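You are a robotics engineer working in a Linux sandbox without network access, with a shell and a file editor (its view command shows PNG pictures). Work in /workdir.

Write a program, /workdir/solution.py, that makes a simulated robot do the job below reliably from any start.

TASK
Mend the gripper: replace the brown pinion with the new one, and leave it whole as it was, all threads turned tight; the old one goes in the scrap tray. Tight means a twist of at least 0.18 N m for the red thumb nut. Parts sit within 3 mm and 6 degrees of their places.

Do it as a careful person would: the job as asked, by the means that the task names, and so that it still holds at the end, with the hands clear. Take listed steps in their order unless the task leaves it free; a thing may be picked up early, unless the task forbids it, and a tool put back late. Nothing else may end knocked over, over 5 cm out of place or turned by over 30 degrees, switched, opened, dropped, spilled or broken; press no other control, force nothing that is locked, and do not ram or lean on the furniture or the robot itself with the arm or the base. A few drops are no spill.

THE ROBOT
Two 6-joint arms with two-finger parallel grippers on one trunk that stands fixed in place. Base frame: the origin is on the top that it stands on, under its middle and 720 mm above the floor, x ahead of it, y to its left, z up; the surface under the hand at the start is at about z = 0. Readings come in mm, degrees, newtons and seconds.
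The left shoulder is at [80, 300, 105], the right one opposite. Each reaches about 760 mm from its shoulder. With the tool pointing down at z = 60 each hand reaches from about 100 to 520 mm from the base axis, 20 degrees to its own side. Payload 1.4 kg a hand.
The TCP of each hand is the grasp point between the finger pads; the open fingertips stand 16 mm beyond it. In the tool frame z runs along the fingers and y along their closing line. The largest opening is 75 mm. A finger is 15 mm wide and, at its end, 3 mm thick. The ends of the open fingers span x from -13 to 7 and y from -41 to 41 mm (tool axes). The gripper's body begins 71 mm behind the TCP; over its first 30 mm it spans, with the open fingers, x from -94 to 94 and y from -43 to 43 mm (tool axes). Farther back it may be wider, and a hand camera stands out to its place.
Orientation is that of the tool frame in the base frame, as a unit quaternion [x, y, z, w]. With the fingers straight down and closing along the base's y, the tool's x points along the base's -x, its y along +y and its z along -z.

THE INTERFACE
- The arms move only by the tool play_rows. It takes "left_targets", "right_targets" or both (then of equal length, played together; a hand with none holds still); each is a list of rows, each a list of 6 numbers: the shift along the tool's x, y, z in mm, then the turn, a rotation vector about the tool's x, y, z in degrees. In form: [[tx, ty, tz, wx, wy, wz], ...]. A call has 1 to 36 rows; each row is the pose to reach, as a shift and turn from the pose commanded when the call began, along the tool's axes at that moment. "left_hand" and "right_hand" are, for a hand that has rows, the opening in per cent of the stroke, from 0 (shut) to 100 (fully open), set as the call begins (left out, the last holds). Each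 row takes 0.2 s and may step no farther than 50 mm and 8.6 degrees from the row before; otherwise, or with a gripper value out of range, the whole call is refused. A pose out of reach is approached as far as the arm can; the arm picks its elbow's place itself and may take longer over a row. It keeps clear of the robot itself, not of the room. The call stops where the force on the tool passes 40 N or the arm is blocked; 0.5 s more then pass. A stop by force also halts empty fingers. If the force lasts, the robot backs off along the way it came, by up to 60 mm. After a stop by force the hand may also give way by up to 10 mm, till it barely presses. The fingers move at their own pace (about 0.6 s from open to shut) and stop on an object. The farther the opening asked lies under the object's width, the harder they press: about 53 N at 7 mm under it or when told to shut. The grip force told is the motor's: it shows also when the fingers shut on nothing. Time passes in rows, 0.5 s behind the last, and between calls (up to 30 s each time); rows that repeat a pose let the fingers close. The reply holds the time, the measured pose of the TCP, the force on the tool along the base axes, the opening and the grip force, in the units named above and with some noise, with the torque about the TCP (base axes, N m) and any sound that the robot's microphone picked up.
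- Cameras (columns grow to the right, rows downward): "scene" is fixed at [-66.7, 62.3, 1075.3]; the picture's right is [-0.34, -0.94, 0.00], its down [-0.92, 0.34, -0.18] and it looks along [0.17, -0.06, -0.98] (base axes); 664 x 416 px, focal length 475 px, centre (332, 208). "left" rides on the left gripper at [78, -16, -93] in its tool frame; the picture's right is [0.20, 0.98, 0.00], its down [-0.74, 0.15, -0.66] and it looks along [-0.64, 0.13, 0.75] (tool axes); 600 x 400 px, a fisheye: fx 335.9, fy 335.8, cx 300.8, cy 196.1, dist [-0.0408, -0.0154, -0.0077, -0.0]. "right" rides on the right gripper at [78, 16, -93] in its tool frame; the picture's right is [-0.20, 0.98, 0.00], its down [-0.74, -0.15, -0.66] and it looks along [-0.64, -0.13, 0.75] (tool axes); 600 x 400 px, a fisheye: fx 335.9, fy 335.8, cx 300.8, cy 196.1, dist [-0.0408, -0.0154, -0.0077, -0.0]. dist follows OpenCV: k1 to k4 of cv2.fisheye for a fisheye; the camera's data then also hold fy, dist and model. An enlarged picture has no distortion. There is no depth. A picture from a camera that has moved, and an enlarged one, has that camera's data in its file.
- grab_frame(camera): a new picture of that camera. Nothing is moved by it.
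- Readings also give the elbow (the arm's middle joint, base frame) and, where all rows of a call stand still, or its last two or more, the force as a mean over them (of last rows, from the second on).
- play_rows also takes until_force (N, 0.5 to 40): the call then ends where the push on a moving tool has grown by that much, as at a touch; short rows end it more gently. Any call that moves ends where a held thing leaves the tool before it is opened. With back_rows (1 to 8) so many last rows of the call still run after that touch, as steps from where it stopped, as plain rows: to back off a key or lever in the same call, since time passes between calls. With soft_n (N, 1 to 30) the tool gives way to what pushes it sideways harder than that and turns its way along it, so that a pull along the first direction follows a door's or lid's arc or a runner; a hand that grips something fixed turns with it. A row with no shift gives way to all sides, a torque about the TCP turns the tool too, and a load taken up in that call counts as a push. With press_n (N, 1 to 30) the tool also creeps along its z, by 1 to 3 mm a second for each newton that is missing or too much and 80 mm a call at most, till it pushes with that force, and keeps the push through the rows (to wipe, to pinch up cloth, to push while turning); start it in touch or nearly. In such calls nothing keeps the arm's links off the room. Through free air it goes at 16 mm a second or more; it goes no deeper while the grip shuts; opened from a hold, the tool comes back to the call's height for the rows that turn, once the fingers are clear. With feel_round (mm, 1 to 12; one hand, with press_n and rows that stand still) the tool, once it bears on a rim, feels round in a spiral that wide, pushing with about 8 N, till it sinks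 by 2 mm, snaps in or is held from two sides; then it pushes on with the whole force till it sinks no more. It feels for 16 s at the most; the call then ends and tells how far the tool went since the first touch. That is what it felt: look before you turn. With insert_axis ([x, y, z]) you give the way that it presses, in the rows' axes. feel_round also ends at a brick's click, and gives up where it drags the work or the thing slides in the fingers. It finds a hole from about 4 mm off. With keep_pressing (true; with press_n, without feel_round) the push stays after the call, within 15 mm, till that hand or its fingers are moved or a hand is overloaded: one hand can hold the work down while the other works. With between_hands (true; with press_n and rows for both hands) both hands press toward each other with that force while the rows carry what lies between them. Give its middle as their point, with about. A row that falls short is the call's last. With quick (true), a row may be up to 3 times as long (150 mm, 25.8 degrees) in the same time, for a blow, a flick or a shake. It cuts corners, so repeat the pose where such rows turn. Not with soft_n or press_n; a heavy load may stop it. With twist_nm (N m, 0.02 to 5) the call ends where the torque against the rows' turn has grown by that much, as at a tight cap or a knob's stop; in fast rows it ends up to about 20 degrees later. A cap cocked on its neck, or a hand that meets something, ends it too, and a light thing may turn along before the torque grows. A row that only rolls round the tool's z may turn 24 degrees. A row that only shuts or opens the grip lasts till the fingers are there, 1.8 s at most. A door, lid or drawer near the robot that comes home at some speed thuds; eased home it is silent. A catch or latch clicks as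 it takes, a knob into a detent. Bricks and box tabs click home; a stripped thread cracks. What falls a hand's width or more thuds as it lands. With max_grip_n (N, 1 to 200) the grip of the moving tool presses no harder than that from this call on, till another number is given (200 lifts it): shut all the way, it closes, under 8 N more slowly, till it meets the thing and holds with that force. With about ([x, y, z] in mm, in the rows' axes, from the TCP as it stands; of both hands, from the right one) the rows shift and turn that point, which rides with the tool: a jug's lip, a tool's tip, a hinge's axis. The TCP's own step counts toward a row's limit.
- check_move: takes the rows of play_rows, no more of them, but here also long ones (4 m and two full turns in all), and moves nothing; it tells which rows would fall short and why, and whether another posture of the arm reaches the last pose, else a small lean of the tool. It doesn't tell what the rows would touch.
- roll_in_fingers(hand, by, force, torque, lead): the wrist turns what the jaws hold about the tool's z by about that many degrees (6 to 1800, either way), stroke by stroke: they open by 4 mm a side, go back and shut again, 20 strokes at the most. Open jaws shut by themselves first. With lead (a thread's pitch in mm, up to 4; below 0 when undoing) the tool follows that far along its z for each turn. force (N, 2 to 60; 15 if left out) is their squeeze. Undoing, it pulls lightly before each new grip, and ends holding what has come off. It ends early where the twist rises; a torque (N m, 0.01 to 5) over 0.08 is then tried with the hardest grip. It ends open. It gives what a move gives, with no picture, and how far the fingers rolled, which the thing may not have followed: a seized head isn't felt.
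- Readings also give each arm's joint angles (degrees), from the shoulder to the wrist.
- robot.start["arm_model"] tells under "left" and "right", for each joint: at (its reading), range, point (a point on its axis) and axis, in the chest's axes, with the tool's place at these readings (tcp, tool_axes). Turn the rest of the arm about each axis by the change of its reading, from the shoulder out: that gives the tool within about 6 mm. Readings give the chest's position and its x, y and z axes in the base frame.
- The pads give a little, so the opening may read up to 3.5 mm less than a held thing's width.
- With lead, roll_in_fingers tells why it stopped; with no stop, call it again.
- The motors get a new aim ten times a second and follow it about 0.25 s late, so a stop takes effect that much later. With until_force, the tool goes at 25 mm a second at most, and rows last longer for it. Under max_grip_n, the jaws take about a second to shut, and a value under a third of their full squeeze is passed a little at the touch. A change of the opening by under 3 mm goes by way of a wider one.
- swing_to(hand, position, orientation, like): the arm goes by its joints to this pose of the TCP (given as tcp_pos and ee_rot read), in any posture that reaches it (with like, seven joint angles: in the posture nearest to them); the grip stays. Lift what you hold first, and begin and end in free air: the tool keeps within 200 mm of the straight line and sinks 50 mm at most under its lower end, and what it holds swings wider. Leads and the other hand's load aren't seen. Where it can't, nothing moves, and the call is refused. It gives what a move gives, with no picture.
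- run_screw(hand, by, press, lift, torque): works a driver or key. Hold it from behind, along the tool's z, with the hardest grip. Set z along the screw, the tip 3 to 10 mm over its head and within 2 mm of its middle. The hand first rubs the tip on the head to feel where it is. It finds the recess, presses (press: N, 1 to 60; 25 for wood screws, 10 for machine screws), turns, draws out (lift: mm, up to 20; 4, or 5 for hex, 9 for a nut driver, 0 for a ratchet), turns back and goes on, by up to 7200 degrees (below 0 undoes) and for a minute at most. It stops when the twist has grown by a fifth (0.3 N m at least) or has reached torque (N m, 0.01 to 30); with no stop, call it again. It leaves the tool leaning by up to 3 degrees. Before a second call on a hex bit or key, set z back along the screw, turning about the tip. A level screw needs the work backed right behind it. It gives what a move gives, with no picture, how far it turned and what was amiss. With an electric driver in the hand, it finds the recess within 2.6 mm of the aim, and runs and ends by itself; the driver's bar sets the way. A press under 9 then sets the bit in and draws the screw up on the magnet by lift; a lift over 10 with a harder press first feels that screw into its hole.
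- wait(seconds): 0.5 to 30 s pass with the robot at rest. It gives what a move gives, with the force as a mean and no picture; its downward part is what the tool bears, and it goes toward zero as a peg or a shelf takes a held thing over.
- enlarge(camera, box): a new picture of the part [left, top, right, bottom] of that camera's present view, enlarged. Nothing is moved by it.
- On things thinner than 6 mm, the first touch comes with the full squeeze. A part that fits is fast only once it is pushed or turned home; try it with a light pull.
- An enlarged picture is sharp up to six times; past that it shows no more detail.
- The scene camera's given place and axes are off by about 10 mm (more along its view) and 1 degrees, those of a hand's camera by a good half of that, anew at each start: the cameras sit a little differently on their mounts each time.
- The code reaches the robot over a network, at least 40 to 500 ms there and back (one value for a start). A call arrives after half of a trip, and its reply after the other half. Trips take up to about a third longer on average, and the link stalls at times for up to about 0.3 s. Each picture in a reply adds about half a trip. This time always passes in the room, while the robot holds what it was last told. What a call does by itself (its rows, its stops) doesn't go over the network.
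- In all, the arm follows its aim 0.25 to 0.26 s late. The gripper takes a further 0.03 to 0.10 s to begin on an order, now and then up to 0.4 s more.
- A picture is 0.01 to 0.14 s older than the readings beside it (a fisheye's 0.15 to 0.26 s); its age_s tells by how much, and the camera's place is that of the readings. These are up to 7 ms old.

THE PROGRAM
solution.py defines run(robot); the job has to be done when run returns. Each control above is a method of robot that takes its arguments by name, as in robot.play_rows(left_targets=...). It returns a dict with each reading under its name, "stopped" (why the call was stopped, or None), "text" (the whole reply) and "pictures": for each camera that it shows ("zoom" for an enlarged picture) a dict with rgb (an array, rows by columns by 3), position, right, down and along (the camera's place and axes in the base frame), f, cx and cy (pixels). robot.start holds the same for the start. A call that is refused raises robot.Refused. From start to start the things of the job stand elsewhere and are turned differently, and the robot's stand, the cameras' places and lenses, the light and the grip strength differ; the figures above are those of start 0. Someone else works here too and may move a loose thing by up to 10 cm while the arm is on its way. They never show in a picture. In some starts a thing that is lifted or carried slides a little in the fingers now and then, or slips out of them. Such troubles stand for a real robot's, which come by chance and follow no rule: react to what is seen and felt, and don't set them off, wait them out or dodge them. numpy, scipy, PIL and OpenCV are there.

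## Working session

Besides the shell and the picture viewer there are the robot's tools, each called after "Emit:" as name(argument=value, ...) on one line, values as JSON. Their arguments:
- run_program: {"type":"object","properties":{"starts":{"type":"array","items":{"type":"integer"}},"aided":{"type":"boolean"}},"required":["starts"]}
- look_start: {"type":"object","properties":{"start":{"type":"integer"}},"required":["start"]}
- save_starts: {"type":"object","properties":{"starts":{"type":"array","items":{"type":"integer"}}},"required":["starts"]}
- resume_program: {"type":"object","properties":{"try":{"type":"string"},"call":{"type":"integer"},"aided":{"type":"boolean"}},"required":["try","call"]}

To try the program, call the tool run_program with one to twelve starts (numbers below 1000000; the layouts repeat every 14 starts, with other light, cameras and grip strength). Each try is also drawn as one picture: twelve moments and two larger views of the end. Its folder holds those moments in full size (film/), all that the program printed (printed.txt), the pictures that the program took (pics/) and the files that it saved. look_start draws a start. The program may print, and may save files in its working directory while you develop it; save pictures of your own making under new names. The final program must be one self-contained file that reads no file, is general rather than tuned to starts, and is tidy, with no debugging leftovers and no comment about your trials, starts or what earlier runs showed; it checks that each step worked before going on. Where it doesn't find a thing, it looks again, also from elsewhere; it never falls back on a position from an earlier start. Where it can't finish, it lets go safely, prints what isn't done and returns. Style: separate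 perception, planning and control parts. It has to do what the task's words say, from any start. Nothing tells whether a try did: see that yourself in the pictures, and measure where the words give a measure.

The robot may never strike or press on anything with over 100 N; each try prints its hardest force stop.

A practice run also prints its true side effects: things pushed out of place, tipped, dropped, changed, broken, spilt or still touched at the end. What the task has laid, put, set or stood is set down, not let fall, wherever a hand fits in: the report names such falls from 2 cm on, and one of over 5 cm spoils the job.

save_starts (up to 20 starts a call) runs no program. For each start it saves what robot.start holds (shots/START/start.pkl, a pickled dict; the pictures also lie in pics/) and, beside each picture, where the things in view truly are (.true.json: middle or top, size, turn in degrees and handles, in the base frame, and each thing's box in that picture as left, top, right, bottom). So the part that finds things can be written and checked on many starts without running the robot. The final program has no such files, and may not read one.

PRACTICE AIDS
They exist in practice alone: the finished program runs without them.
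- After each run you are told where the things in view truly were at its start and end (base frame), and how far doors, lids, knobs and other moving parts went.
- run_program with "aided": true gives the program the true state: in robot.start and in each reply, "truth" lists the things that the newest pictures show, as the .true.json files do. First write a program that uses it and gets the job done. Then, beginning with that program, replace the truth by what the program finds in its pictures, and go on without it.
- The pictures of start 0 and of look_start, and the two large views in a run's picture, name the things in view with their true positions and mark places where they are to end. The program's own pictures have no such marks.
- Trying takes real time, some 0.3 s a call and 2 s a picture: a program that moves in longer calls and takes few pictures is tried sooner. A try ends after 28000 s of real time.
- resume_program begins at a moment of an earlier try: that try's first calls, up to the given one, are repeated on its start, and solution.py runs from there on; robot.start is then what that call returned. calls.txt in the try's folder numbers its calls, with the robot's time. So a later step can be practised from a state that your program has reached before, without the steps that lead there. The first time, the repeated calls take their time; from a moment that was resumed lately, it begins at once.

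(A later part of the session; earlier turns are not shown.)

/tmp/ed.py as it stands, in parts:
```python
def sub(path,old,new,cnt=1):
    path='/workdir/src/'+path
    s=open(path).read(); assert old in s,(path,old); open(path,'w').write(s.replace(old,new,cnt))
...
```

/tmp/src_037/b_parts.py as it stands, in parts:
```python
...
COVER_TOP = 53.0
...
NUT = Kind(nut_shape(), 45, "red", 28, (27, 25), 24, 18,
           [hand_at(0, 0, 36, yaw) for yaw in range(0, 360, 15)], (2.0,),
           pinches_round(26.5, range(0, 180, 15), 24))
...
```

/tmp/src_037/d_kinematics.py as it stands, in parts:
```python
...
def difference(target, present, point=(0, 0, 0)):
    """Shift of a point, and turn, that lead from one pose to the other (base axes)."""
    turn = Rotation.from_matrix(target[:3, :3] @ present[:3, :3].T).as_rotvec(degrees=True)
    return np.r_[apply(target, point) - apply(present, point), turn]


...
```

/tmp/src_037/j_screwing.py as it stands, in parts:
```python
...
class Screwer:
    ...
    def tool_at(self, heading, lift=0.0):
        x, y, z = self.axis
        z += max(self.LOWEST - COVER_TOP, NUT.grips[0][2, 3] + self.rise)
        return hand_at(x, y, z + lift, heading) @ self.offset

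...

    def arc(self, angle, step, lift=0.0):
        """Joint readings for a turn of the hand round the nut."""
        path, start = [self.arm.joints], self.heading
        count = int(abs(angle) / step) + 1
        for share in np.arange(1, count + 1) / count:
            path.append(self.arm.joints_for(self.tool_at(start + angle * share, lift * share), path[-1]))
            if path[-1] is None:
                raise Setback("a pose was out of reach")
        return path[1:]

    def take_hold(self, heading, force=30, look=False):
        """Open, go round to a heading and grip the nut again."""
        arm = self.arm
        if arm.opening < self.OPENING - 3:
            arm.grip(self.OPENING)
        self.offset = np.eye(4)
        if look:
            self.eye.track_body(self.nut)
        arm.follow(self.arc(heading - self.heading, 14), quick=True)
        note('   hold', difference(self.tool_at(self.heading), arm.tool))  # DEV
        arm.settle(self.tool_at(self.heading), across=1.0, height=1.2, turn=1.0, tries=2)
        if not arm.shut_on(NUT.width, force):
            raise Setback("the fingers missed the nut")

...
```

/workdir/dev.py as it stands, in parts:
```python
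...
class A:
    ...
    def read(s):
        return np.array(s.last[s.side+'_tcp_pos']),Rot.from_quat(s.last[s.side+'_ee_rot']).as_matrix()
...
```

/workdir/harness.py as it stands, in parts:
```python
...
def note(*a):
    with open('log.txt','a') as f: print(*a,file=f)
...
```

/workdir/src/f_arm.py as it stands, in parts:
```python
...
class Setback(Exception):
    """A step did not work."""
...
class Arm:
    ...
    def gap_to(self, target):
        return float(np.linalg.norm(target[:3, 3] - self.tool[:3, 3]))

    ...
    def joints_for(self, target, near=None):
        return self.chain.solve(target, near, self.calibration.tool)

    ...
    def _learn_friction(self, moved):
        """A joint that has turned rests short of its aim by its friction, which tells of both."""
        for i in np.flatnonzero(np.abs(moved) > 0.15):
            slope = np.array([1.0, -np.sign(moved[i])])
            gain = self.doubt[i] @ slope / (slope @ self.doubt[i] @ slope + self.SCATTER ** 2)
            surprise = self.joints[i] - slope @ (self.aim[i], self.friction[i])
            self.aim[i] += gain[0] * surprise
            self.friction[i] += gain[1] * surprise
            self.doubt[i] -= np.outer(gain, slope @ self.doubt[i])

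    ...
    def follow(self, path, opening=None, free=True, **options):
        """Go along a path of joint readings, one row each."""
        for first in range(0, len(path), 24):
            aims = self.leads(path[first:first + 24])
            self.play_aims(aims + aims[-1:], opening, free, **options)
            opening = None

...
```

```bash
cd /workdir && cp -r src /tmp/src_041 && cat > /tmp/e1.py <<'E'
import sys; sys.path.insert(0,'/tmp')
from ed import *
sub('f_arm.py','''        """A joint that has turned rests short of its aim by its friction, which tells of both."""
        for i in np.flatnonzero(np.abs(moved) > 0.15):
''','''        """A joint that has turned rests short of its aim by its friction, which tells of both."""
        turned = np.flatnonzero(np.abs(moved) > 0.15)
        misses = np.abs(self.joints - self.aim + np.sign(moved) * self.friction)
        if (misses > 2 + 2 * np.sqrt(self.doubt[:, 0, 0]))[turned].any():   # the hand has met something after all
            self.doubt[:, 0, 0] += 0.5 ** 2
            return
        for i in turned:
''')
sub('j_screwing.py','''    def arc(self, angle, step, lift=0.0):
        """Joint readings for a turn of the hand round the nut."""
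''','''    def arc(self, angle, step, lift=0.0, hop=0.0):
        """Joint readings for a turn of the hand round the nut that ends higher by lift, and is so by hop on the way."""
''')
sub('j_screwing.py','''            path.append(self.arm.joints_for(self.tool_at(start + angle * share, lift * share), path[-1]))
''','''            height = lift * share + hop * min(5 * share, 1, 5 * (1 - share))
            path.append(self.arm.joints_for(self.tool_at(start + angle * share, height), path[-1]))
''')
sub('j_screwing.py','''        arm.follow(self.arc(heading - self.heading, 14), quick=True)
        note('   hold', difference(self.tool_at(self.heading), arm.tool))  # DEV
''','''        angle = heading - self.heading
        hop = max(self.LOWEST + 3 - self.tool_at(heading)[2, 3], 0) if abs(angle) > 60 else 0     # over the jaws
        arm.follow(self.arc(angle, 14, hop=min(hop, 3)), quick=True)
        note('   hold', difference(self.tool_at(self.heading), arm.tool))  # DEV
        if arm.gap_to(self.tool_at(self.heading)) > 10:
            raise Setback("the fingers caught on the gripper")
''')
E
python /tmp/e1.py && python - <<'E'
import sys; sys.path.insert(0,'/workdir')
from harness import *
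from b_parts import *
print(NUT.grips[0][2,3], COVER_TOP)
E
grep -h "   hold" runs/041_start*/log.txt | python -c "
import sys,numpy as np
v=np.array([[float(x) for x in l.split('[')[1].split(']')[0].split()] for l in sys.stdin]);g=np.linalg.norm(v[:,:3],axis=1);print(len(g),np.percentile(g,[50,90,99,100]),np.sort(g)[-8:]); print(np.percentile(v[:,2],[0,1,10,50,90,99,100]))"
```

```text
36.0 53.0
511 [ 1.2202049   2.27081483  3.27232028 24.32450616] [ 3.17773504  3.18537282  3.28198111  3.34001497  3.58683705  3.89262122
  4.03034738 24.32450616]
[-3.04  -1.459 -0.8    0.03   0.79   1.928  3.   ]
```

```bash
cd /workdir && cat > /tmp/e1.py <<'E'
import sys; sys.path.insert(0,'/tmp')
from ed import *
sub('j_screwing.py','''        hop = max(self.LOWEST + 3 - self.tool_at(heading)[2, 3], 0) if abs(angle) > 60 else 0     # over the jaws
        arm.follow(self.arc(angle, 14, hop=min(hop, 3)), quick=True)
''','''        arm.follow(self.arc(angle, 14, hop=3 * (abs(angle) > 60)), quick=True)    # with more room over the jaws
''')
E
python /tmp/e1.py && python build.py && cp solution.py /tmp/sol.py && python /tmp/unused.py; awk 'length>120' solution.py | wc -l; grep -c "note(\|DEV\|harness" solution.py; python -c "import ast;ast.parse(open('solution.py').read())"; cp -r src /tmp/src_042; cp solution.py /tmp/solution_042.py; cat ev.sh; python -c "print([(s,s%14) for s in range(165,184)])"
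```

```text
2916 lines; 0 over 120
def __add__
undefined set()
0
0
#!/bin/bash
# ev.sh PREFIX : events of a batch
for d in runs/$1*; do echo "--- ${d#runs/}"; grep -h '!!\|DROP\|Traceback' $d/log.txt | cut -d'|' -f1,2 | sed 's/(the readings.*//; s/!! setback//' | cut -c1-130 | uniq -c | sed 's/^ *//'; done
[(165, 11), (166, 12), (167, 13), (168, 0), (169, 1), (170, 2), (171, 3), (172, 4), (173, 5), (174, 6), (175, 7), (176, 8), (177, 9), (178, 10), (179, 11), (180, 12), (181, 13), (182, 0), (183, 1)]
```

Emit:
run_program(starts=[165,166,167,168,169,170,171,172,173,174,175,176])

```text
start 165: the program ran to its end; ended at 1255 s after 840 calls; force stops 0; side effects: none; picture: runs/042_start165/film.png
truly, at the start (base frame, mm): gripper body middle [203.0, 215.0, 31.0], turned -95.0 degrees; new pinion middle [95.0, 134.0, 5.0], turned -104.0 degrees; yellow jaw middle [215.0, 227.0, 52.0], turned -95.0 degrees; yellow jaw middle [191.0, 204.0, 52.0], turned 85.0 degrees; slotted cover middle [203.0, 215.0, 53.0], turned -95.0 degrees; red thumb nut middle [207.0, 273.0, 69.0], turned -95.0 degrees; red thumb nut middle [198.0, 158.0, 69.0], turned -95.0 degrees; brown pinion middle [203.0, 215.0, 33.0], turned -95.0 degrees; grip scrap top [156.0, 456.0, 4.0], turned -113.0 degrees; leaflet middle [430.0, 294.0, 133.0], turned -69.0 degrees; scrap tray middle [156.0, 456.0, 14.0], turned -113.0 degrees
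truly, at the end (base frame, mm): gripper body middle [202.0, 215.0, 31.0], turned -93.0 degrees; new pinion middle [202.0, 215.0, 33.0], turned -5.0 degrees; yellow jaw middle [213.0, 226.0, 52.0], turned -94.0 degrees; yellow jaw middle [190.0, 204.0, 52.0], turned 87.0 degrees; slotted cover middle [201.0, 215.0, 53.0], turned -93.0 degrees; red thumb nut middle [205.0, 273.0, 69.0], turned -173.0 degrees; red thumb nut middle [199.0, 157.0, 69.0], turned -174.0 degrees; brown pinion middle [155.0, 456.0, 9.0], turned -8.0 degrees; grip scrap top [156.0, 456.0, 4.0], turned -113.0 degrees; leaflet middle [430.0, 294.0, 133.0], turned -69.0 degrees; scrap tray middle [156.0, 456.0, 14.0], turned -113.0 degrees
A thumb nut is turned tight, with a twist of 0.39 N m as read.
A thumb nut is turned tight, with a twist of 0.38 N m as read.
The gripper is mended, and the brown pinion is in the scrap tray.

start 166: the program ran to its end; ended at 1644 s after 914 calls; force stops 0; side effects: none; picture: runs/042_start166/film.png
truly, at the start (base frame, mm): gripper body middle [179.0, 201.0, 31.0], turned -80.0 degrees; yellow jaw middle [188.0, 216.0, 52.0], turned -80.0 degrees; yellow jaw middle [171.0, 187.0, 52.0], turned 100.0 degrees; slotted cover middle [179.0, 201.0, 53.0], turned -80.0 degrees; red thumb nut middle [169.0, 258.0, 69.0], turned -80.0 degrees; red thumb nut middle [190.0, 144.0, 69.0], turned -80.0 degrees; brown pinion middle [179.0, 201.0, 33.0], turned -80.0 degrees; grip scrap top [238.0, 420.0, 4.0], turned -132.0 degrees; scrap tray middle [238.0, 420.0, 14.0], turned -132.0 degrees; leaflet middle [487.0, 369.0, 133.0], turned -104.0 degrees
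truly, at the end (base frame, mm): gripper body middle [208.0, 189.0, 31.0], turned -80.0 degrees; new pinion middle [208.0, 189.0, 33.0], turned 98.0 degrees; yellow jaw middle [217.0, 203.0, 52.0], turned -81.0 degrees; yellow jaw middle [199.0, 175.0, 52.0], turned 100.0 degrees; slotted cover middle [208.0, 189.0, 53.0], turned -80.0 degrees; red thumb nut middle [199.0, 246.0, 69.0], turned 150.0 degrees; red thumb nut middle [218.0, 131.0, 69.0], turned -161.0 degrees; brown pinion middle [238.0, 420.0, 9.0], turned -27.0 degrees; grip scrap top [238.0, 420.0, 4.0], turned -132.0 degrees; scrap tray middle [238.0, 420.0, 14.0], turned -132.0 degrees; leaflet middle [487.0, 369.0, 133.0], turned -104.0 degrees
A setback while trying to take out the cover: the arm stopped (stopped in row 5 (left hand): the held thing left the tool; the commanded pose is now the measured one).
A thumb nut is turned tight, with a twist of 0.46 N m as read.
A thumb nut is turned tight, with a twist of 0.37 N m as read.
The gripper is mended, and the brown pinion is in the scrap tray.

start 167: the program ran to its end; ended at 1251 s after 866 calls; force stops 0; side effects: none; picture: runs/042_start167/film.png
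truly, at the start (base frame, mm): gripper body middle [271.0, 194.0, 31.0], turned -69.0 degrees; yellow jaw middle [277.0, 210.0, 52.0], turned -69.0 degrees; yellow jaw middle [265.0, 178.0, 52.0], turned 111.0 degrees; slotted cover middle [271.0, 194.0, 53.0], turned -69.0 degrees; red thumb nut middle [250.0, 248.0, 69.0], turned -69.0 degrees; red thumb nut middle [292.0, 140.0, 69.0], turned -69.0 degrees; brown pinion middle [271.0, 194.0, 33.0], turned -69.0 degrees; grip scrap top [287.0, 425.0, 4.0], turned -120.0 degrees; leaflet middle [501.0, 312.0, 133.0], turned -97.0 degrees; scrap tray middle [287.0, 425.0, 14.0], turned -120.0 degrees
truly, at the end (base frame, mm): gripper body middle [270.0, 194.0, 31.0], turned -71.0 degrees; new pinion middle [270.0, 194.0, 33.0], turned 18.0 degrees; yellow jaw middle [276.0, 209.0, 52.0], turned -71.0 degrees; yellow jaw middle [263.0, 179.0, 52.0], turned 109.0 degrees; slotted cover middle [270.0, 193.0, 53.0], turned -71.0 degrees; red thumb nut middle [251.0, 249.0, 69.0], turned -106.0 degrees; red thumb nut middle [289.0, 139.0, 69.0], turned -157.0 degrees; brown pinion middle [288.0, 425.0, 9.0], turned -46.0 degrees; grip scrap top [287.0, 425.0, 4.0], turned -120.0 degrees; scrap tray middle [287.0, 425.0, 14.0], turned -120.0 degrees; leaflet middle [501.0, 312.0, 133.0], turned -97.0 degrees
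A thumb nut is turned tight, with a twist of 0.51 N m as read.
A thumb nut is turned tight, with a twist of 0.38 N m as read.
The gripper is mended, and the brown pinion is in the scrap tray.

start 168: the program ran to its end; ended at 1292 s after 908 calls; force stops 0; side effects: none; picture: runs/042_start168/film.png
truly, at the start (base frame, mm): gripper body middle [198.0, -205.0, 31.0], turned -2.0 degrees; new pinion middle [49.0, -535.0, 5.0], turned 100.0 degrees; yellow jaw middle [186.0, -194.0, 52.0], turned -2.0 degrees; yellow jaw middle [210.0, -217.0, 52.0], turned 178.0 degrees; slotted cover middle [198.0, -205.0, 53.0], turned -2.0 degrees; red thumb nut middle [140.0, -203.0, 69.0], turned -2.0 degrees; red thumb nut middle [256.0, -208.0, 69.0], turned -2.0 degrees; brown pinion middle [198.0, -205.0, 33.0], turned -2.0 degrees; leaflet middle [486.0, -97.0, 133.0], turned -103.0 degrees; scrap tray middle [112.0, 156.0, 14.0], turned -83.0 degrees
truly, at the end (base frame, mm): gripper body middle [216.0, -196.0, 31.0], turned -8.0 degrees; new pinion middle [216.0, -196.0, 33.0], turned -99.0 degrees; yellow jaw middle [205.0, -184.0, 52.0], turned -8.0 degrees; yellow jaw middle [226.0, -209.0, 52.0], turned 172.0 degrees; slotted cover middle [216.0, -196.0, 53.0], turned -8.0 degrees; red thumb nut middle [159.0, -188.0, 69.0], turned -50.0 degrees; red thumb nut middle [274.0, -204.0, 69.0], turned -87.0 degrees; brown pinion middle [113.0, 157.0, 9.0], turned -99.0 degrees; grip scrap top [112.0, 156.0, 4.0], turned -83.0 degrees; leaflet middle [486.0, -97.0, 133.0], turned -103.0 degrees; scrap tray middle [112.0, 156.0, 14.0], turned -83.0 degrees
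A thumb nut is turned tight, with a twist of 0.36 N m as read.
A thumb nut is turned tight, with a twist of 0.49 N m as read.
The gripper is mended, and the brown pinion is in the scrap tray.

start 169: the program ran to its end; ended at 1332 s after 908 calls; force stops 0; side effects: none; picture: runs/042_start169/film.png
truly, at the start (base frame, mm): gripper body middle [301.0, 204.0, 31.0], turned -161.0 degrees; new pinion middle [205.0, 67.0, 5.0], turned -46.0 degrees; yellow jaw middle [316.0, 198.0, 52.0], turned -161.0 degrees; yellow jaw middle [285.0, 210.0, 52.0], turned 19.0 degrees; slotted cover middle [301.0, 204.0, 53.0], turned -161.0 degrees; red thumb nut middle [355.0, 224.0, 69.0], turned -161.0 degrees; red thumb nut middle [246.0, 185.0, 69.0], turned -161.0 degrees; brown pinion middle [301.0, 204.0, 33.0], turned -161.0 degrees; grip scrap top [193.0, 362.0, 4.0], turned -91.0 degrees; leaflet middle [523.0, 154.0, 133.0], turned -91.0 degrees; scrap tray middle [193.0, 362.0, 14.0], turned -91.0 degrees
truly, at the end (base frame, mm): gripper body middle [300.0, 208.0, 31.0], turned -165.0 degrees; new pinion middle [300.0, 208.0, 33.0], turned -78.0 degrees; yellow jaw middle [314.0, 201.0, 52.0], turned -165.0 degrees; yellow jaw middle [286.0, 216.0, 52.0], turned 16.0 degrees; slotted cover middle [299.0, 209.0, 53.0], turned -165.0 degrees; red thumb nut middle [356.0, 224.0, 69.0], turned 157.0 degrees; red thumb nut middle [244.0, 193.0, 69.0], turned 161.0 degrees; brown pinion middle [192.0, 362.0, 9.0], turned -45.0 degrees; grip scrap top [193.0, 362.0, 4.0], turned -91.0 degrees; scrap tray middle [193.0, 362.0, 14.0], turned -91.0 degrees; leaflet middle [523.0, 154.0, 133.0], turned -91.0 degrees
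A thumb nut is turned tight, with a twist of 0.41 N m as read.
A thumb nut is turned tight, with a twist of 0.37 N m as read.
The gripper is mended, and the brown pinion is in the scrap tray.

start 170: the program ran to its end; ended at 1308 s after 862 calls; force stops 0; side effects: none; picture: runs/042_start170/film.png
truly, at the start (base frame, mm): gripper body middle [71.0, -521.0, 31.0], turned -91.0 degrees; new pinion middle [-45.0, -566.0, 5.0], turned -111.0 degrees; yellow jaw middle [82.0, -508.0, 52.0], turned -91.0 degrees; yellow jaw middle [60.0, -533.0, 52.0], turned 89.0 degrees; slotted cover middle [71.0, -521.0, 53.0], turned -91.0 degrees; red thumb nut middle [71.0, -463.0, 69.0], turned -91.0 degrees; red thumb nut middle [70.0, -579.0, 69.0], turned -91.0 degrees; grip scrap top [233.0, -145.0, 4.0], turned -86.0 degrees; leaflet middle [429.0, -351.0, 133.0], turned -100.0 degrees; scrap tray middle [233.0, -145.0, 14.0], turned -86.0 degrees
truly, at the end (base frame, mm): gripper body middle [67.0, -519.0, 31.0], turned -95.0 degrees; new pinion middle [67.0, -519.0, 33.0], turned 172.0 degrees; yellow jaw middle [79.0, -509.0, 52.0], turned -95.0 degrees; yellow jaw middle [55.0, -529.0, 52.0], turned 85.0 degrees; slotted cover middle [67.0, -518.0, 53.0], turned -95.0 degrees; red thumb nut middle [72.0, -461.0, 69.0], turned -172.0 degrees; red thumb nut middle [62.0, -577.0, 69.0], turned -175.0 degrees; brown pinion middle [233.0, -145.0, 9.0], turned 109.0 degrees; grip scrap top [233.0, -145.0, 4.0], turned -86.0 degrees; leaflet middle [429.0, -351.0, 133.0], turned -100.0 degrees; scrap tray middle [233.0, -145.0, 14.0], turned -86.0 degrees
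A thumb nut is turned tight, with a twist of 0.36 N m as read.
A thumb nut is turned tight, with a twist of 0.32 N m as read.
The gripper is mended, and the brown pinion is in the scrap tray.

start 171: the program ran to its end; ended at 1353 s after 818 calls; force stops 0; side effects: none; picture: runs/042_start171/film.png
truly, at the start (base frame, mm): gripper body middle [231.0, -352.0, 31.0], turned -56.0 degrees; new pinion middle [43.0, -434.0, 5.0], turned -107.0 degrees; yellow jaw middle [233.0, -336.0, 52.0], turned -56.0 degrees; yellow jaw middle [228.0, -369.0, 52.0], turned 124.0 degrees; slotted cover middle [231.0, -352.0, 53.0], turned -56.0 degrees; red thumb nut middle [198.0, -304.0, 69.0], turned -56.0 degrees; red thumb nut middle [263.0, -400.0, 69.0], turned -56.0 degrees; brown pinion middle [231.0, -352.0, 33.0], turned -56.0 degrees; grip scrap top [294.0, -127.0, 4.0], turned 102.0 degrees; leaflet middle [535.0, -217.0, 133.0], turned -89.0 degrees; scrap tray middle [294.0, -127.0, 14.0], turned 102.0 degrees
truly, at the end (base frame, mm): gripper body middle [250.0, -362.0, 31.0], turned -58.0 degrees; new pinion middle [250.0, -362.0, 33.0], turned 31.0 degrees; yellow jaw middle [253.0, -345.0, 52.0], turned -58.0 degrees; yellow jaw middle [247.0, -378.0, 52.0], turned 122.0 degrees; slotted cover middle [250.0, -362.0, 53.0], turned -58.0 degrees; red thumb nut middle [220.0, -313.0, 69.0], turned -138.0 degrees; red thumb nut middle [281.0, -411.0, 69.0], turned -137.0 degrees; brown pinion middle [296.0, -127.0, 9.0], turned -34.0 degrees; grip scrap top [294.0, -127.0, 4.0], turned 102.0 degrees; scrap tray middle [294.0, -127.0, 14.0], turned 102.0 degrees; leaflet middle [535.0, -217.0, 133.0], turned -89.0 degrees
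A thumb nut is turned tight, with a twist of 0.41 N m as read.
A thumb nut is turned tight, with a twist of 0.34 N m as read.
The gripper is mended, and the brown pinion is in the scrap tray.

start 172: the program ran to its end; ended at 1175 s after 783 calls; force stops 0; side effects: none; picture: runs/042_start172/film.png
truly, at the start (base frame, mm): gripper body middle [217.0, -350.0, 31.0], turned -118.0 degrees; new pinion middle [235.0, -560.0, 5.0], turned -5.0 degrees; yellow jaw middle [233.0, -345.0, 52.0], turned -118.0 degrees; yellow jaw middle [202.0, -356.0, 52.0], turned 62.0 degrees; slotted cover middle [217.0, -350.0, 53.0], turned -118.0 degrees; red thumb nut middle [245.0, -299.0, 69.0], turned -118.0 degrees; red thumb nut middle [190.0, -401.0, 69.0], turned -118.0 degrees; brown pinion middle [217.0, -350.0, 33.0], turned -118.0 degrees; grip scrap top [115.0, 76.0, 4.0], turned -83.0 degrees; leaflet middle [451.0, -411.0, 133.0], turned -80.0 degrees; scrap tray middle [115.0, 76.0, 14.0], turned -83.0 degrees
truly, at the end (base frame, mm): gripper body middle [215.0, -350.0, 31.0], turned -118.0 degrees; new pinion middle [215.0, -350.0, 33.0], turned 62.0 degrees; yellow jaw middle [231.0, -344.0, 52.0], turned -118.0 degrees; yellow jaw middle [200.0, -355.0, 52.0], turned 62.0 degrees; slotted cover middle [216.0, -350.0, 53.0], turned -118.0 degrees; red thumb nut middle [243.0, -299.0, 69.0], turned 164.0 degrees; red thumb nut middle [188.0, -401.0, 69.0], turned -105.0 degrees; brown pinion middle [115.0, 76.0, 9.0], turned -98.0 degrees; grip scrap top [115.0, 76.0, 4.0], turned -83.0 degrees; leaflet middle [451.0, -411.0, 133.0], turned -80.0 degrees; scrap tray middle [115.0, 76.0, 14.0], turned -83.0 degrees
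A thumb nut is turned tight, with a twist of 0.35 N m as read.
A thumb nut is turned tight, with a twist of 0.35 N m as read.
The gripper is mended, and the brown pinion is in the scrap tray.

start 173: the program ran to its end; ended at 1272 s after 873 calls; force stops 0; side effects: none; picture: runs/042_start173/film.png
truly, at the start (base frame, mm): gripper body middle [303.0, 194.0, 31.0], turned -113.0 degrees; new pinion middle [95.0, -166.0, 5.0], turned -2.0 degrees; yellow jaw middle [318.0, 201.0, 52.0], turned -113.0 degrees; yellow jaw middle [288.0, 186.0, 52.0], turned 67.0 degrees; slotted cover middle [303.0, 194.0, 53.0], turned -113.0 degrees; red thumb nut middle [326.0, 247.0, 69.0], turned -113.0 degrees; red thumb nut middle [280.0, 140.0, 69.0], turned -113.0 degrees; brown pinion middle [303.0, 194.0, 33.0], turned -113.0 degrees; grip scrap top [183.0, 433.0, 4.0], turned -102.0 degrees; leaflet middle [519.0, 277.0, 133.0], turned -90.0 degrees; scrap tray middle [183.0, 433.0, 14.0], turned -102.0 degrees
truly, at the end (base frame, mm): gripper body middle [303.0, 192.0, 31.0], turned -114.0 degrees; new pinion middle [302.0, 192.0, 33.0], turned 65.0 degrees; yellow jaw middle [318.0, 199.0, 52.0], turned -115.0 degrees; yellow jaw middle [287.0, 186.0, 52.0], turned 65.0 degrees; slotted cover middle [303.0, 192.0, 53.0], turned -114.0 degrees; red thumb nut middle [326.0, 245.0, 69.0], turned -152.0 degrees; red thumb nut middle [279.0, 139.0, 69.0], turned 172.0 degrees; brown pinion middle [183.0, 431.0, 9.0], turned -27.0 degrees; grip scrap top [183.0, 433.0, 4.0], turned -102.0 degrees; scrap tray middle [183.0, 433.0, 14.0], turned -102.0 degrees; leaflet middle [519.0, 277.0, 133.0], turned -90.0 degrees
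A thumb nut is turned tight, with a twist of 0.31 N m as read.
A thumb nut is turned tight, with a twist of 0.40 N m as read.
The gripper is mended, and the brown pinion is in the scrap tray.

start 174: the program ran to its end; ended at 1306 s after 883 calls; force stops 0; side effects: none; picture: runs/042_start174/film.png
truly, at the start (base frame, mm): gripper body middle [181.0, -101.0, 31.0], turned -30.0 degrees; new pinion middle [204.0, -294.0, 5.0], turned 51.0 degrees; yellow jaw middle [175.0, -85.0, 52.0], turned -30.0 degrees; yellow jaw middle [186.0, -116.0, 52.0], turned 150.0 degrees; slotted cover middle [181.0, -101.0, 53.0], turned -30.0 degrees; red thumb nut middle [130.0, -72.0, 69.0], turned -30.0 degrees; red thumb nut middle [231.0, -129.0, 69.0], turned -30.0 degrees; brown pinion middle [181.0, -101.0, 33.0], turned -30.0 degrees; leaflet middle [397.0, -228.0, 133.0], turned -90.0 degrees; scrap tray middle [126.0, 154.0, 14.0], turned -119.0 degrees
truly, at the end (base frame, mm): gripper body middle [180.0, -100.0, 31.0], turned -35.0 degrees; new pinion middle [180.0, -100.0, 33.0], turned 54.0 degrees; yellow jaw middle [176.0, -83.0, 52.0], turned -35.0 degrees; yellow jaw middle [183.0, -116.0, 52.0], turned 144.0 degrees; slotted cover middle [180.0, -100.0, 53.0], turned -35.0 degrees; red thumb nut middle [133.0, -66.0, 69.0], turned -70.0 degrees; red thumb nut middle [227.0, -133.0, 69.0], turned -115.0 degrees; brown pinion middle [127.0, 153.0, 9.0], turned -74.0 degrees; grip scrap top [125.0, 153.0, 4.0], turned -119.0 degrees; leaflet middle [397.0, -228.0, 133.0], turned -90.0 degrees; scrap tray middle [125.0, 153.0, 14.0], turned -119.0 degrees
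A thumb nut is turned tight, with a twist of 0.35 N m as read.
A thumb nut is turned tight, with a twist of 0.35 N m as read.
The gripper is mended, and the brown pinion is in the scrap tray.

start 175: the program ran to its end; ended at 1290 s after 918 calls; force stops 0; side effects: none; picture: runs/042_start175/film.png
truly, at the start (base frame, mm): gripper body middle [246.0, 227.0, 31.0], turned -60.0 degrees; new pinion middle [128.0, -57.0, 5.0], turned -136.0 degrees; yellow jaw middle [249.0, 244.0, 52.0], turned -60.0 degrees; yellow jaw middle [243.0, 211.0, 52.0], turned 120.0 degrees; slotted cover middle [246.0, 227.0, 53.0], turned -60.0 degrees; red thumb nut middle [217.0, 278.0, 69.0], turned -60.0 degrees; red thumb nut middle [275.0, 177.0, 69.0], turned -60.0 degrees; brown pinion middle [246.0, 227.0, 33.0], turned -60.0 degrees; grip scrap top [221.0, 532.0, 4.0], turned -75.0 degrees; leaflet middle [472.0, 328.0, 133.0], turned -81.0 degrees; scrap tray middle [221.0, 532.0, 14.0], turned -75.0 degrees
truly, at the end (base frame, mm): gripper body middle [242.0, 227.0, 31.0], turned -63.0 degrees; new pinion middle [242.0, 227.0, 33.0], turned -65.0 degrees; yellow jaw middle [247.0, 243.0, 52.0], turned -63.0 degrees; yellow jaw middle [238.0, 212.0, 52.0], turned 118.0 degrees; slotted cover middle [243.0, 227.0, 53.0], turned -62.0 degrees; red thumb nut middle [216.0, 279.0, 69.0], turned -105.0 degrees; red thumb nut middle [269.0, 176.0, 69.0], turned -143.0 degrees; brown pinion middle [222.0, 531.0, 9.0], turned -30.0 degrees; grip scrap top [221.0, 532.0, 4.0], turned -75.0 degrees; leaflet middle [472.0, 328.0, 133.0], turned -81.0 degrees; scrap tray middle [221.0, 532.0, 14.0], turned -75.0 degrees
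A thumb nut is turned tight, with a twist of 0.32 N m as read.
A thumb nut is turned tight, with a twist of 0.46 N m as read.
The gripper is mended, and the brown pinion is in the scrap tray.

start 176: the program ran to its end; ended at 1468 s after 889 calls; force stops 0; side effects: none; picture: runs/042_start176/film.png
truly, at the start (base frame, mm): gripper body middle [141.0, -106.0, 31.0], turned -47.0 degrees; new pinion middle [231.0, -220.0, 5.0], turned 114.0 degrees; yellow jaw middle [141.0, -89.0, 52.0], turned -47.0 degrees; yellow jaw middle [142.0, -123.0, 52.0], turned 133.0 degrees; slotted cover middle [141.0, -106.0, 53.0], turned -47.0 degrees; red thumb nut middle [102.0, -64.0, 69.0], turned -47.0 degrees; red thumb nut middle [181.0, -148.0, 69.0], turned -47.0 degrees; brown pinion middle [141.0, -106.0, 33.0], turned -47.0 degrees; grip scrap top [119.0, 94.0, 4.0], turned -108.0 degrees; leaflet middle [482.0, -109.0, 133.0], turned -104.0 degrees; scrap tray middle [119.0, 94.0, 14.0], turned -108.0 degrees
truly, at the end (base frame, mm): gripper body middle [148.0, -107.0, 31.0], turned -55.0 degrees; new pinion middle [148.0, -107.0, 33.0], turned -146.0 degrees; yellow jaw middle [150.0, -91.0, 52.0], turned -55.0 degrees; yellow jaw middle [146.0, -124.0, 52.0], turned 125.0 degrees; slotted cover middle [148.0, -108.0, 53.0], turned -55.0 degrees; red thumb nut middle [115.0, -59.0, 69.0], turned -137.0 degrees; red thumb nut middle [182.0, -155.0, 69.0], turned -87.0 degrees; brown pinion middle [120.0, 96.0, 9.0], turned -33.0 degrees; grip scrap top [119.0, 94.0, 4.0], turned -108.0 degrees; scrap tray middle [119.0, 94.0, 14.0], turned -108.0 degrees; leaflet middle [482.0, -109.0, 133.0], turned -104.0 degrees
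A thumb nut is turned tight, with a twist of 0.40 N m as read.
A thumb nut is turned tight, with a twist of 0.39 N m as read.
The gripper is mended, and the brown pinion is in the scrap tray.
```

```bash
cd /workdir && ls runs/042_start166 runs/042_start166/film && cat runs/042_start166/printed.txt
```

```text
runs/042_start166:
calls.txt
film
film.png
pics
printed.txt
solution.py

runs/042_start166/film:
00_0s.png
01_48s.png
02_112s.png
03_160s.png
04_253s.png
05_393s.png
06_607s.png
07_789s.png
08_973s.png
09_1137s.png
10_1403s.png
11_1644s.png
A setback while trying to take out the cover: the arm stopped (stopped in row 5 (left hand): the held thing left the tool; the commanded pose is now the measured one).
A thumb nut is turned tight, with a twist of 0.46 N m as read.
A thumb nut is turned tight, with a twist of 0.37 N m as read.
The gripper is mended, and the brown pinion is in the scrap tray.
```

View /workdir/runs/042_start166/film.png

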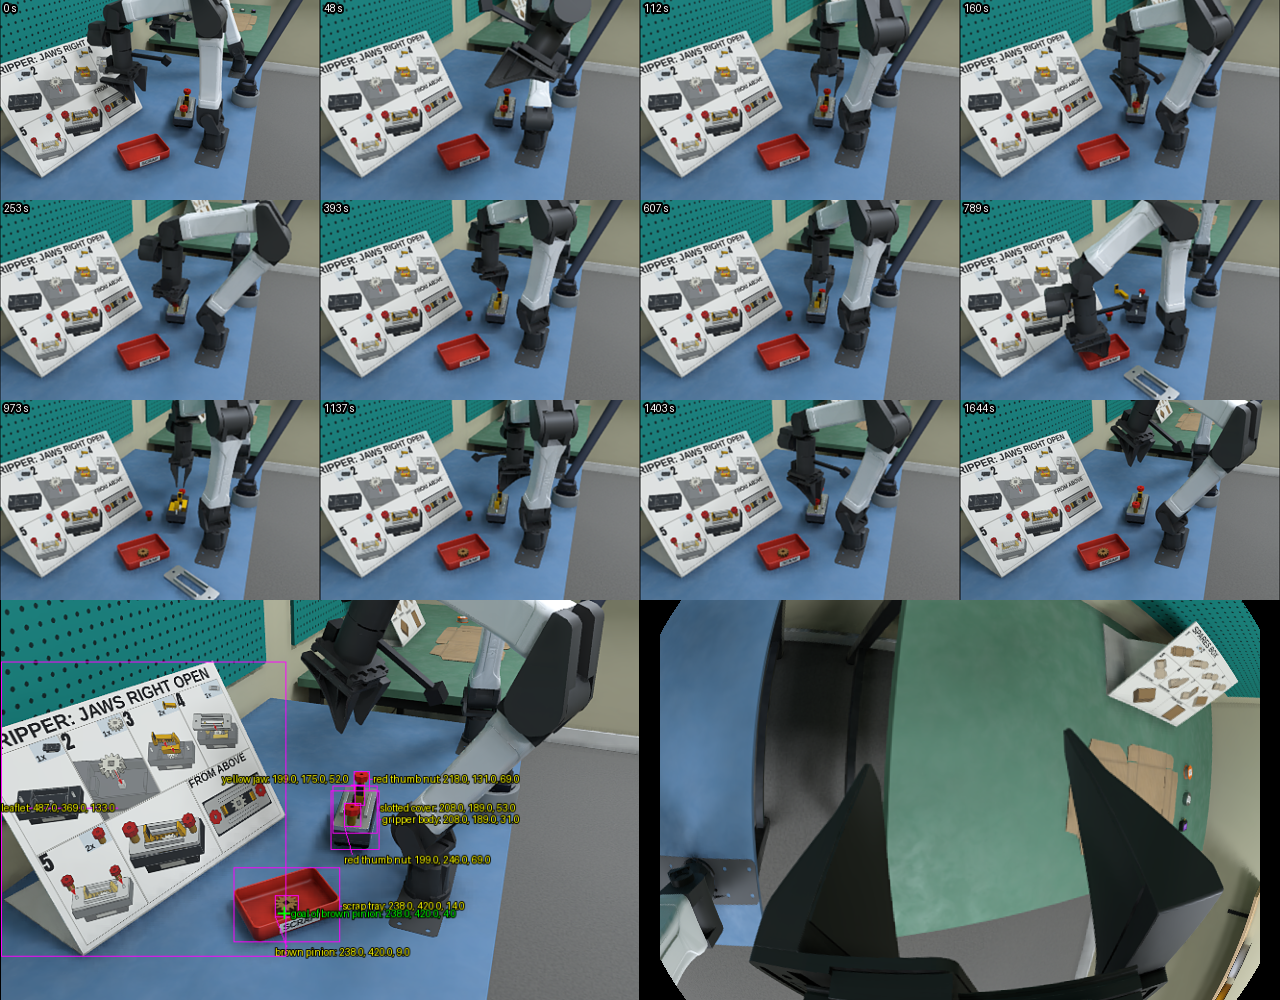

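```bash
cd /workdir && sed -n 1,45p solution.py && grep -n "#\|\"\"\"" solution.py | grep -i "start [0-9]\|trial\|earlier run\|layout\|debug\|todo\|practice\|truth\|simul" ; grep -n "open(\|pickle\|import " solution.py; cmp solution.py /tmp/solution_042.py && echo same
```

```text
"""Mend the rack-and-pinion gripper: swap its brown pinion for the new one.

Lengths are in mm and angles in degrees; poses are 4x4 matrices.
"""
import copy
import functools
import re

import cv2
import numpy as np
from scipy.spatial import ConvexHull
from scipy.spatial.transform import Rotation


# =============================================================================
# Geometry
# =============================================================================

def pose(position=(0, 0, 0), turn=(0, 0, 0)):
    """Pose from a position and a rotation vector."""
    matrix = np.eye(4)
    matrix[:3, :3] = Rotation.from_rotvec(np.array(turn, float), degrees=True).as_matrix()
    matrix[:3, 3] = position
    return matrix


def flat(x=0.0, y=0.0, z=0.0, yaw=0.0):
    """Level pose."""
    return pose((x, y, z), (0, 0, yaw))


def swivel(centre, angle):
    """A turn round the upright line through a point."""
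    return pose(centre) @ flat(yaw=angle) @ pose(-centre)


def inverse(matrix):
    result = np.eye(4)
    result[:3, :3] = matrix[:3, :3].T
    result[:3, 3] = -matrix[:3, :3].T @ matrix[:3, 3]
    return result


def apply(matrix, points):
    return np.asarray(points, float) @ matrix[:3, :3].T + matrix[:3, 3]
5:import copy
6:import functools
7:import re
9:import cv2
10:import numpy as np
11:from scipy.spatial import ConvexHull
12:from scipy.spatial.transform import Rotation
same
```

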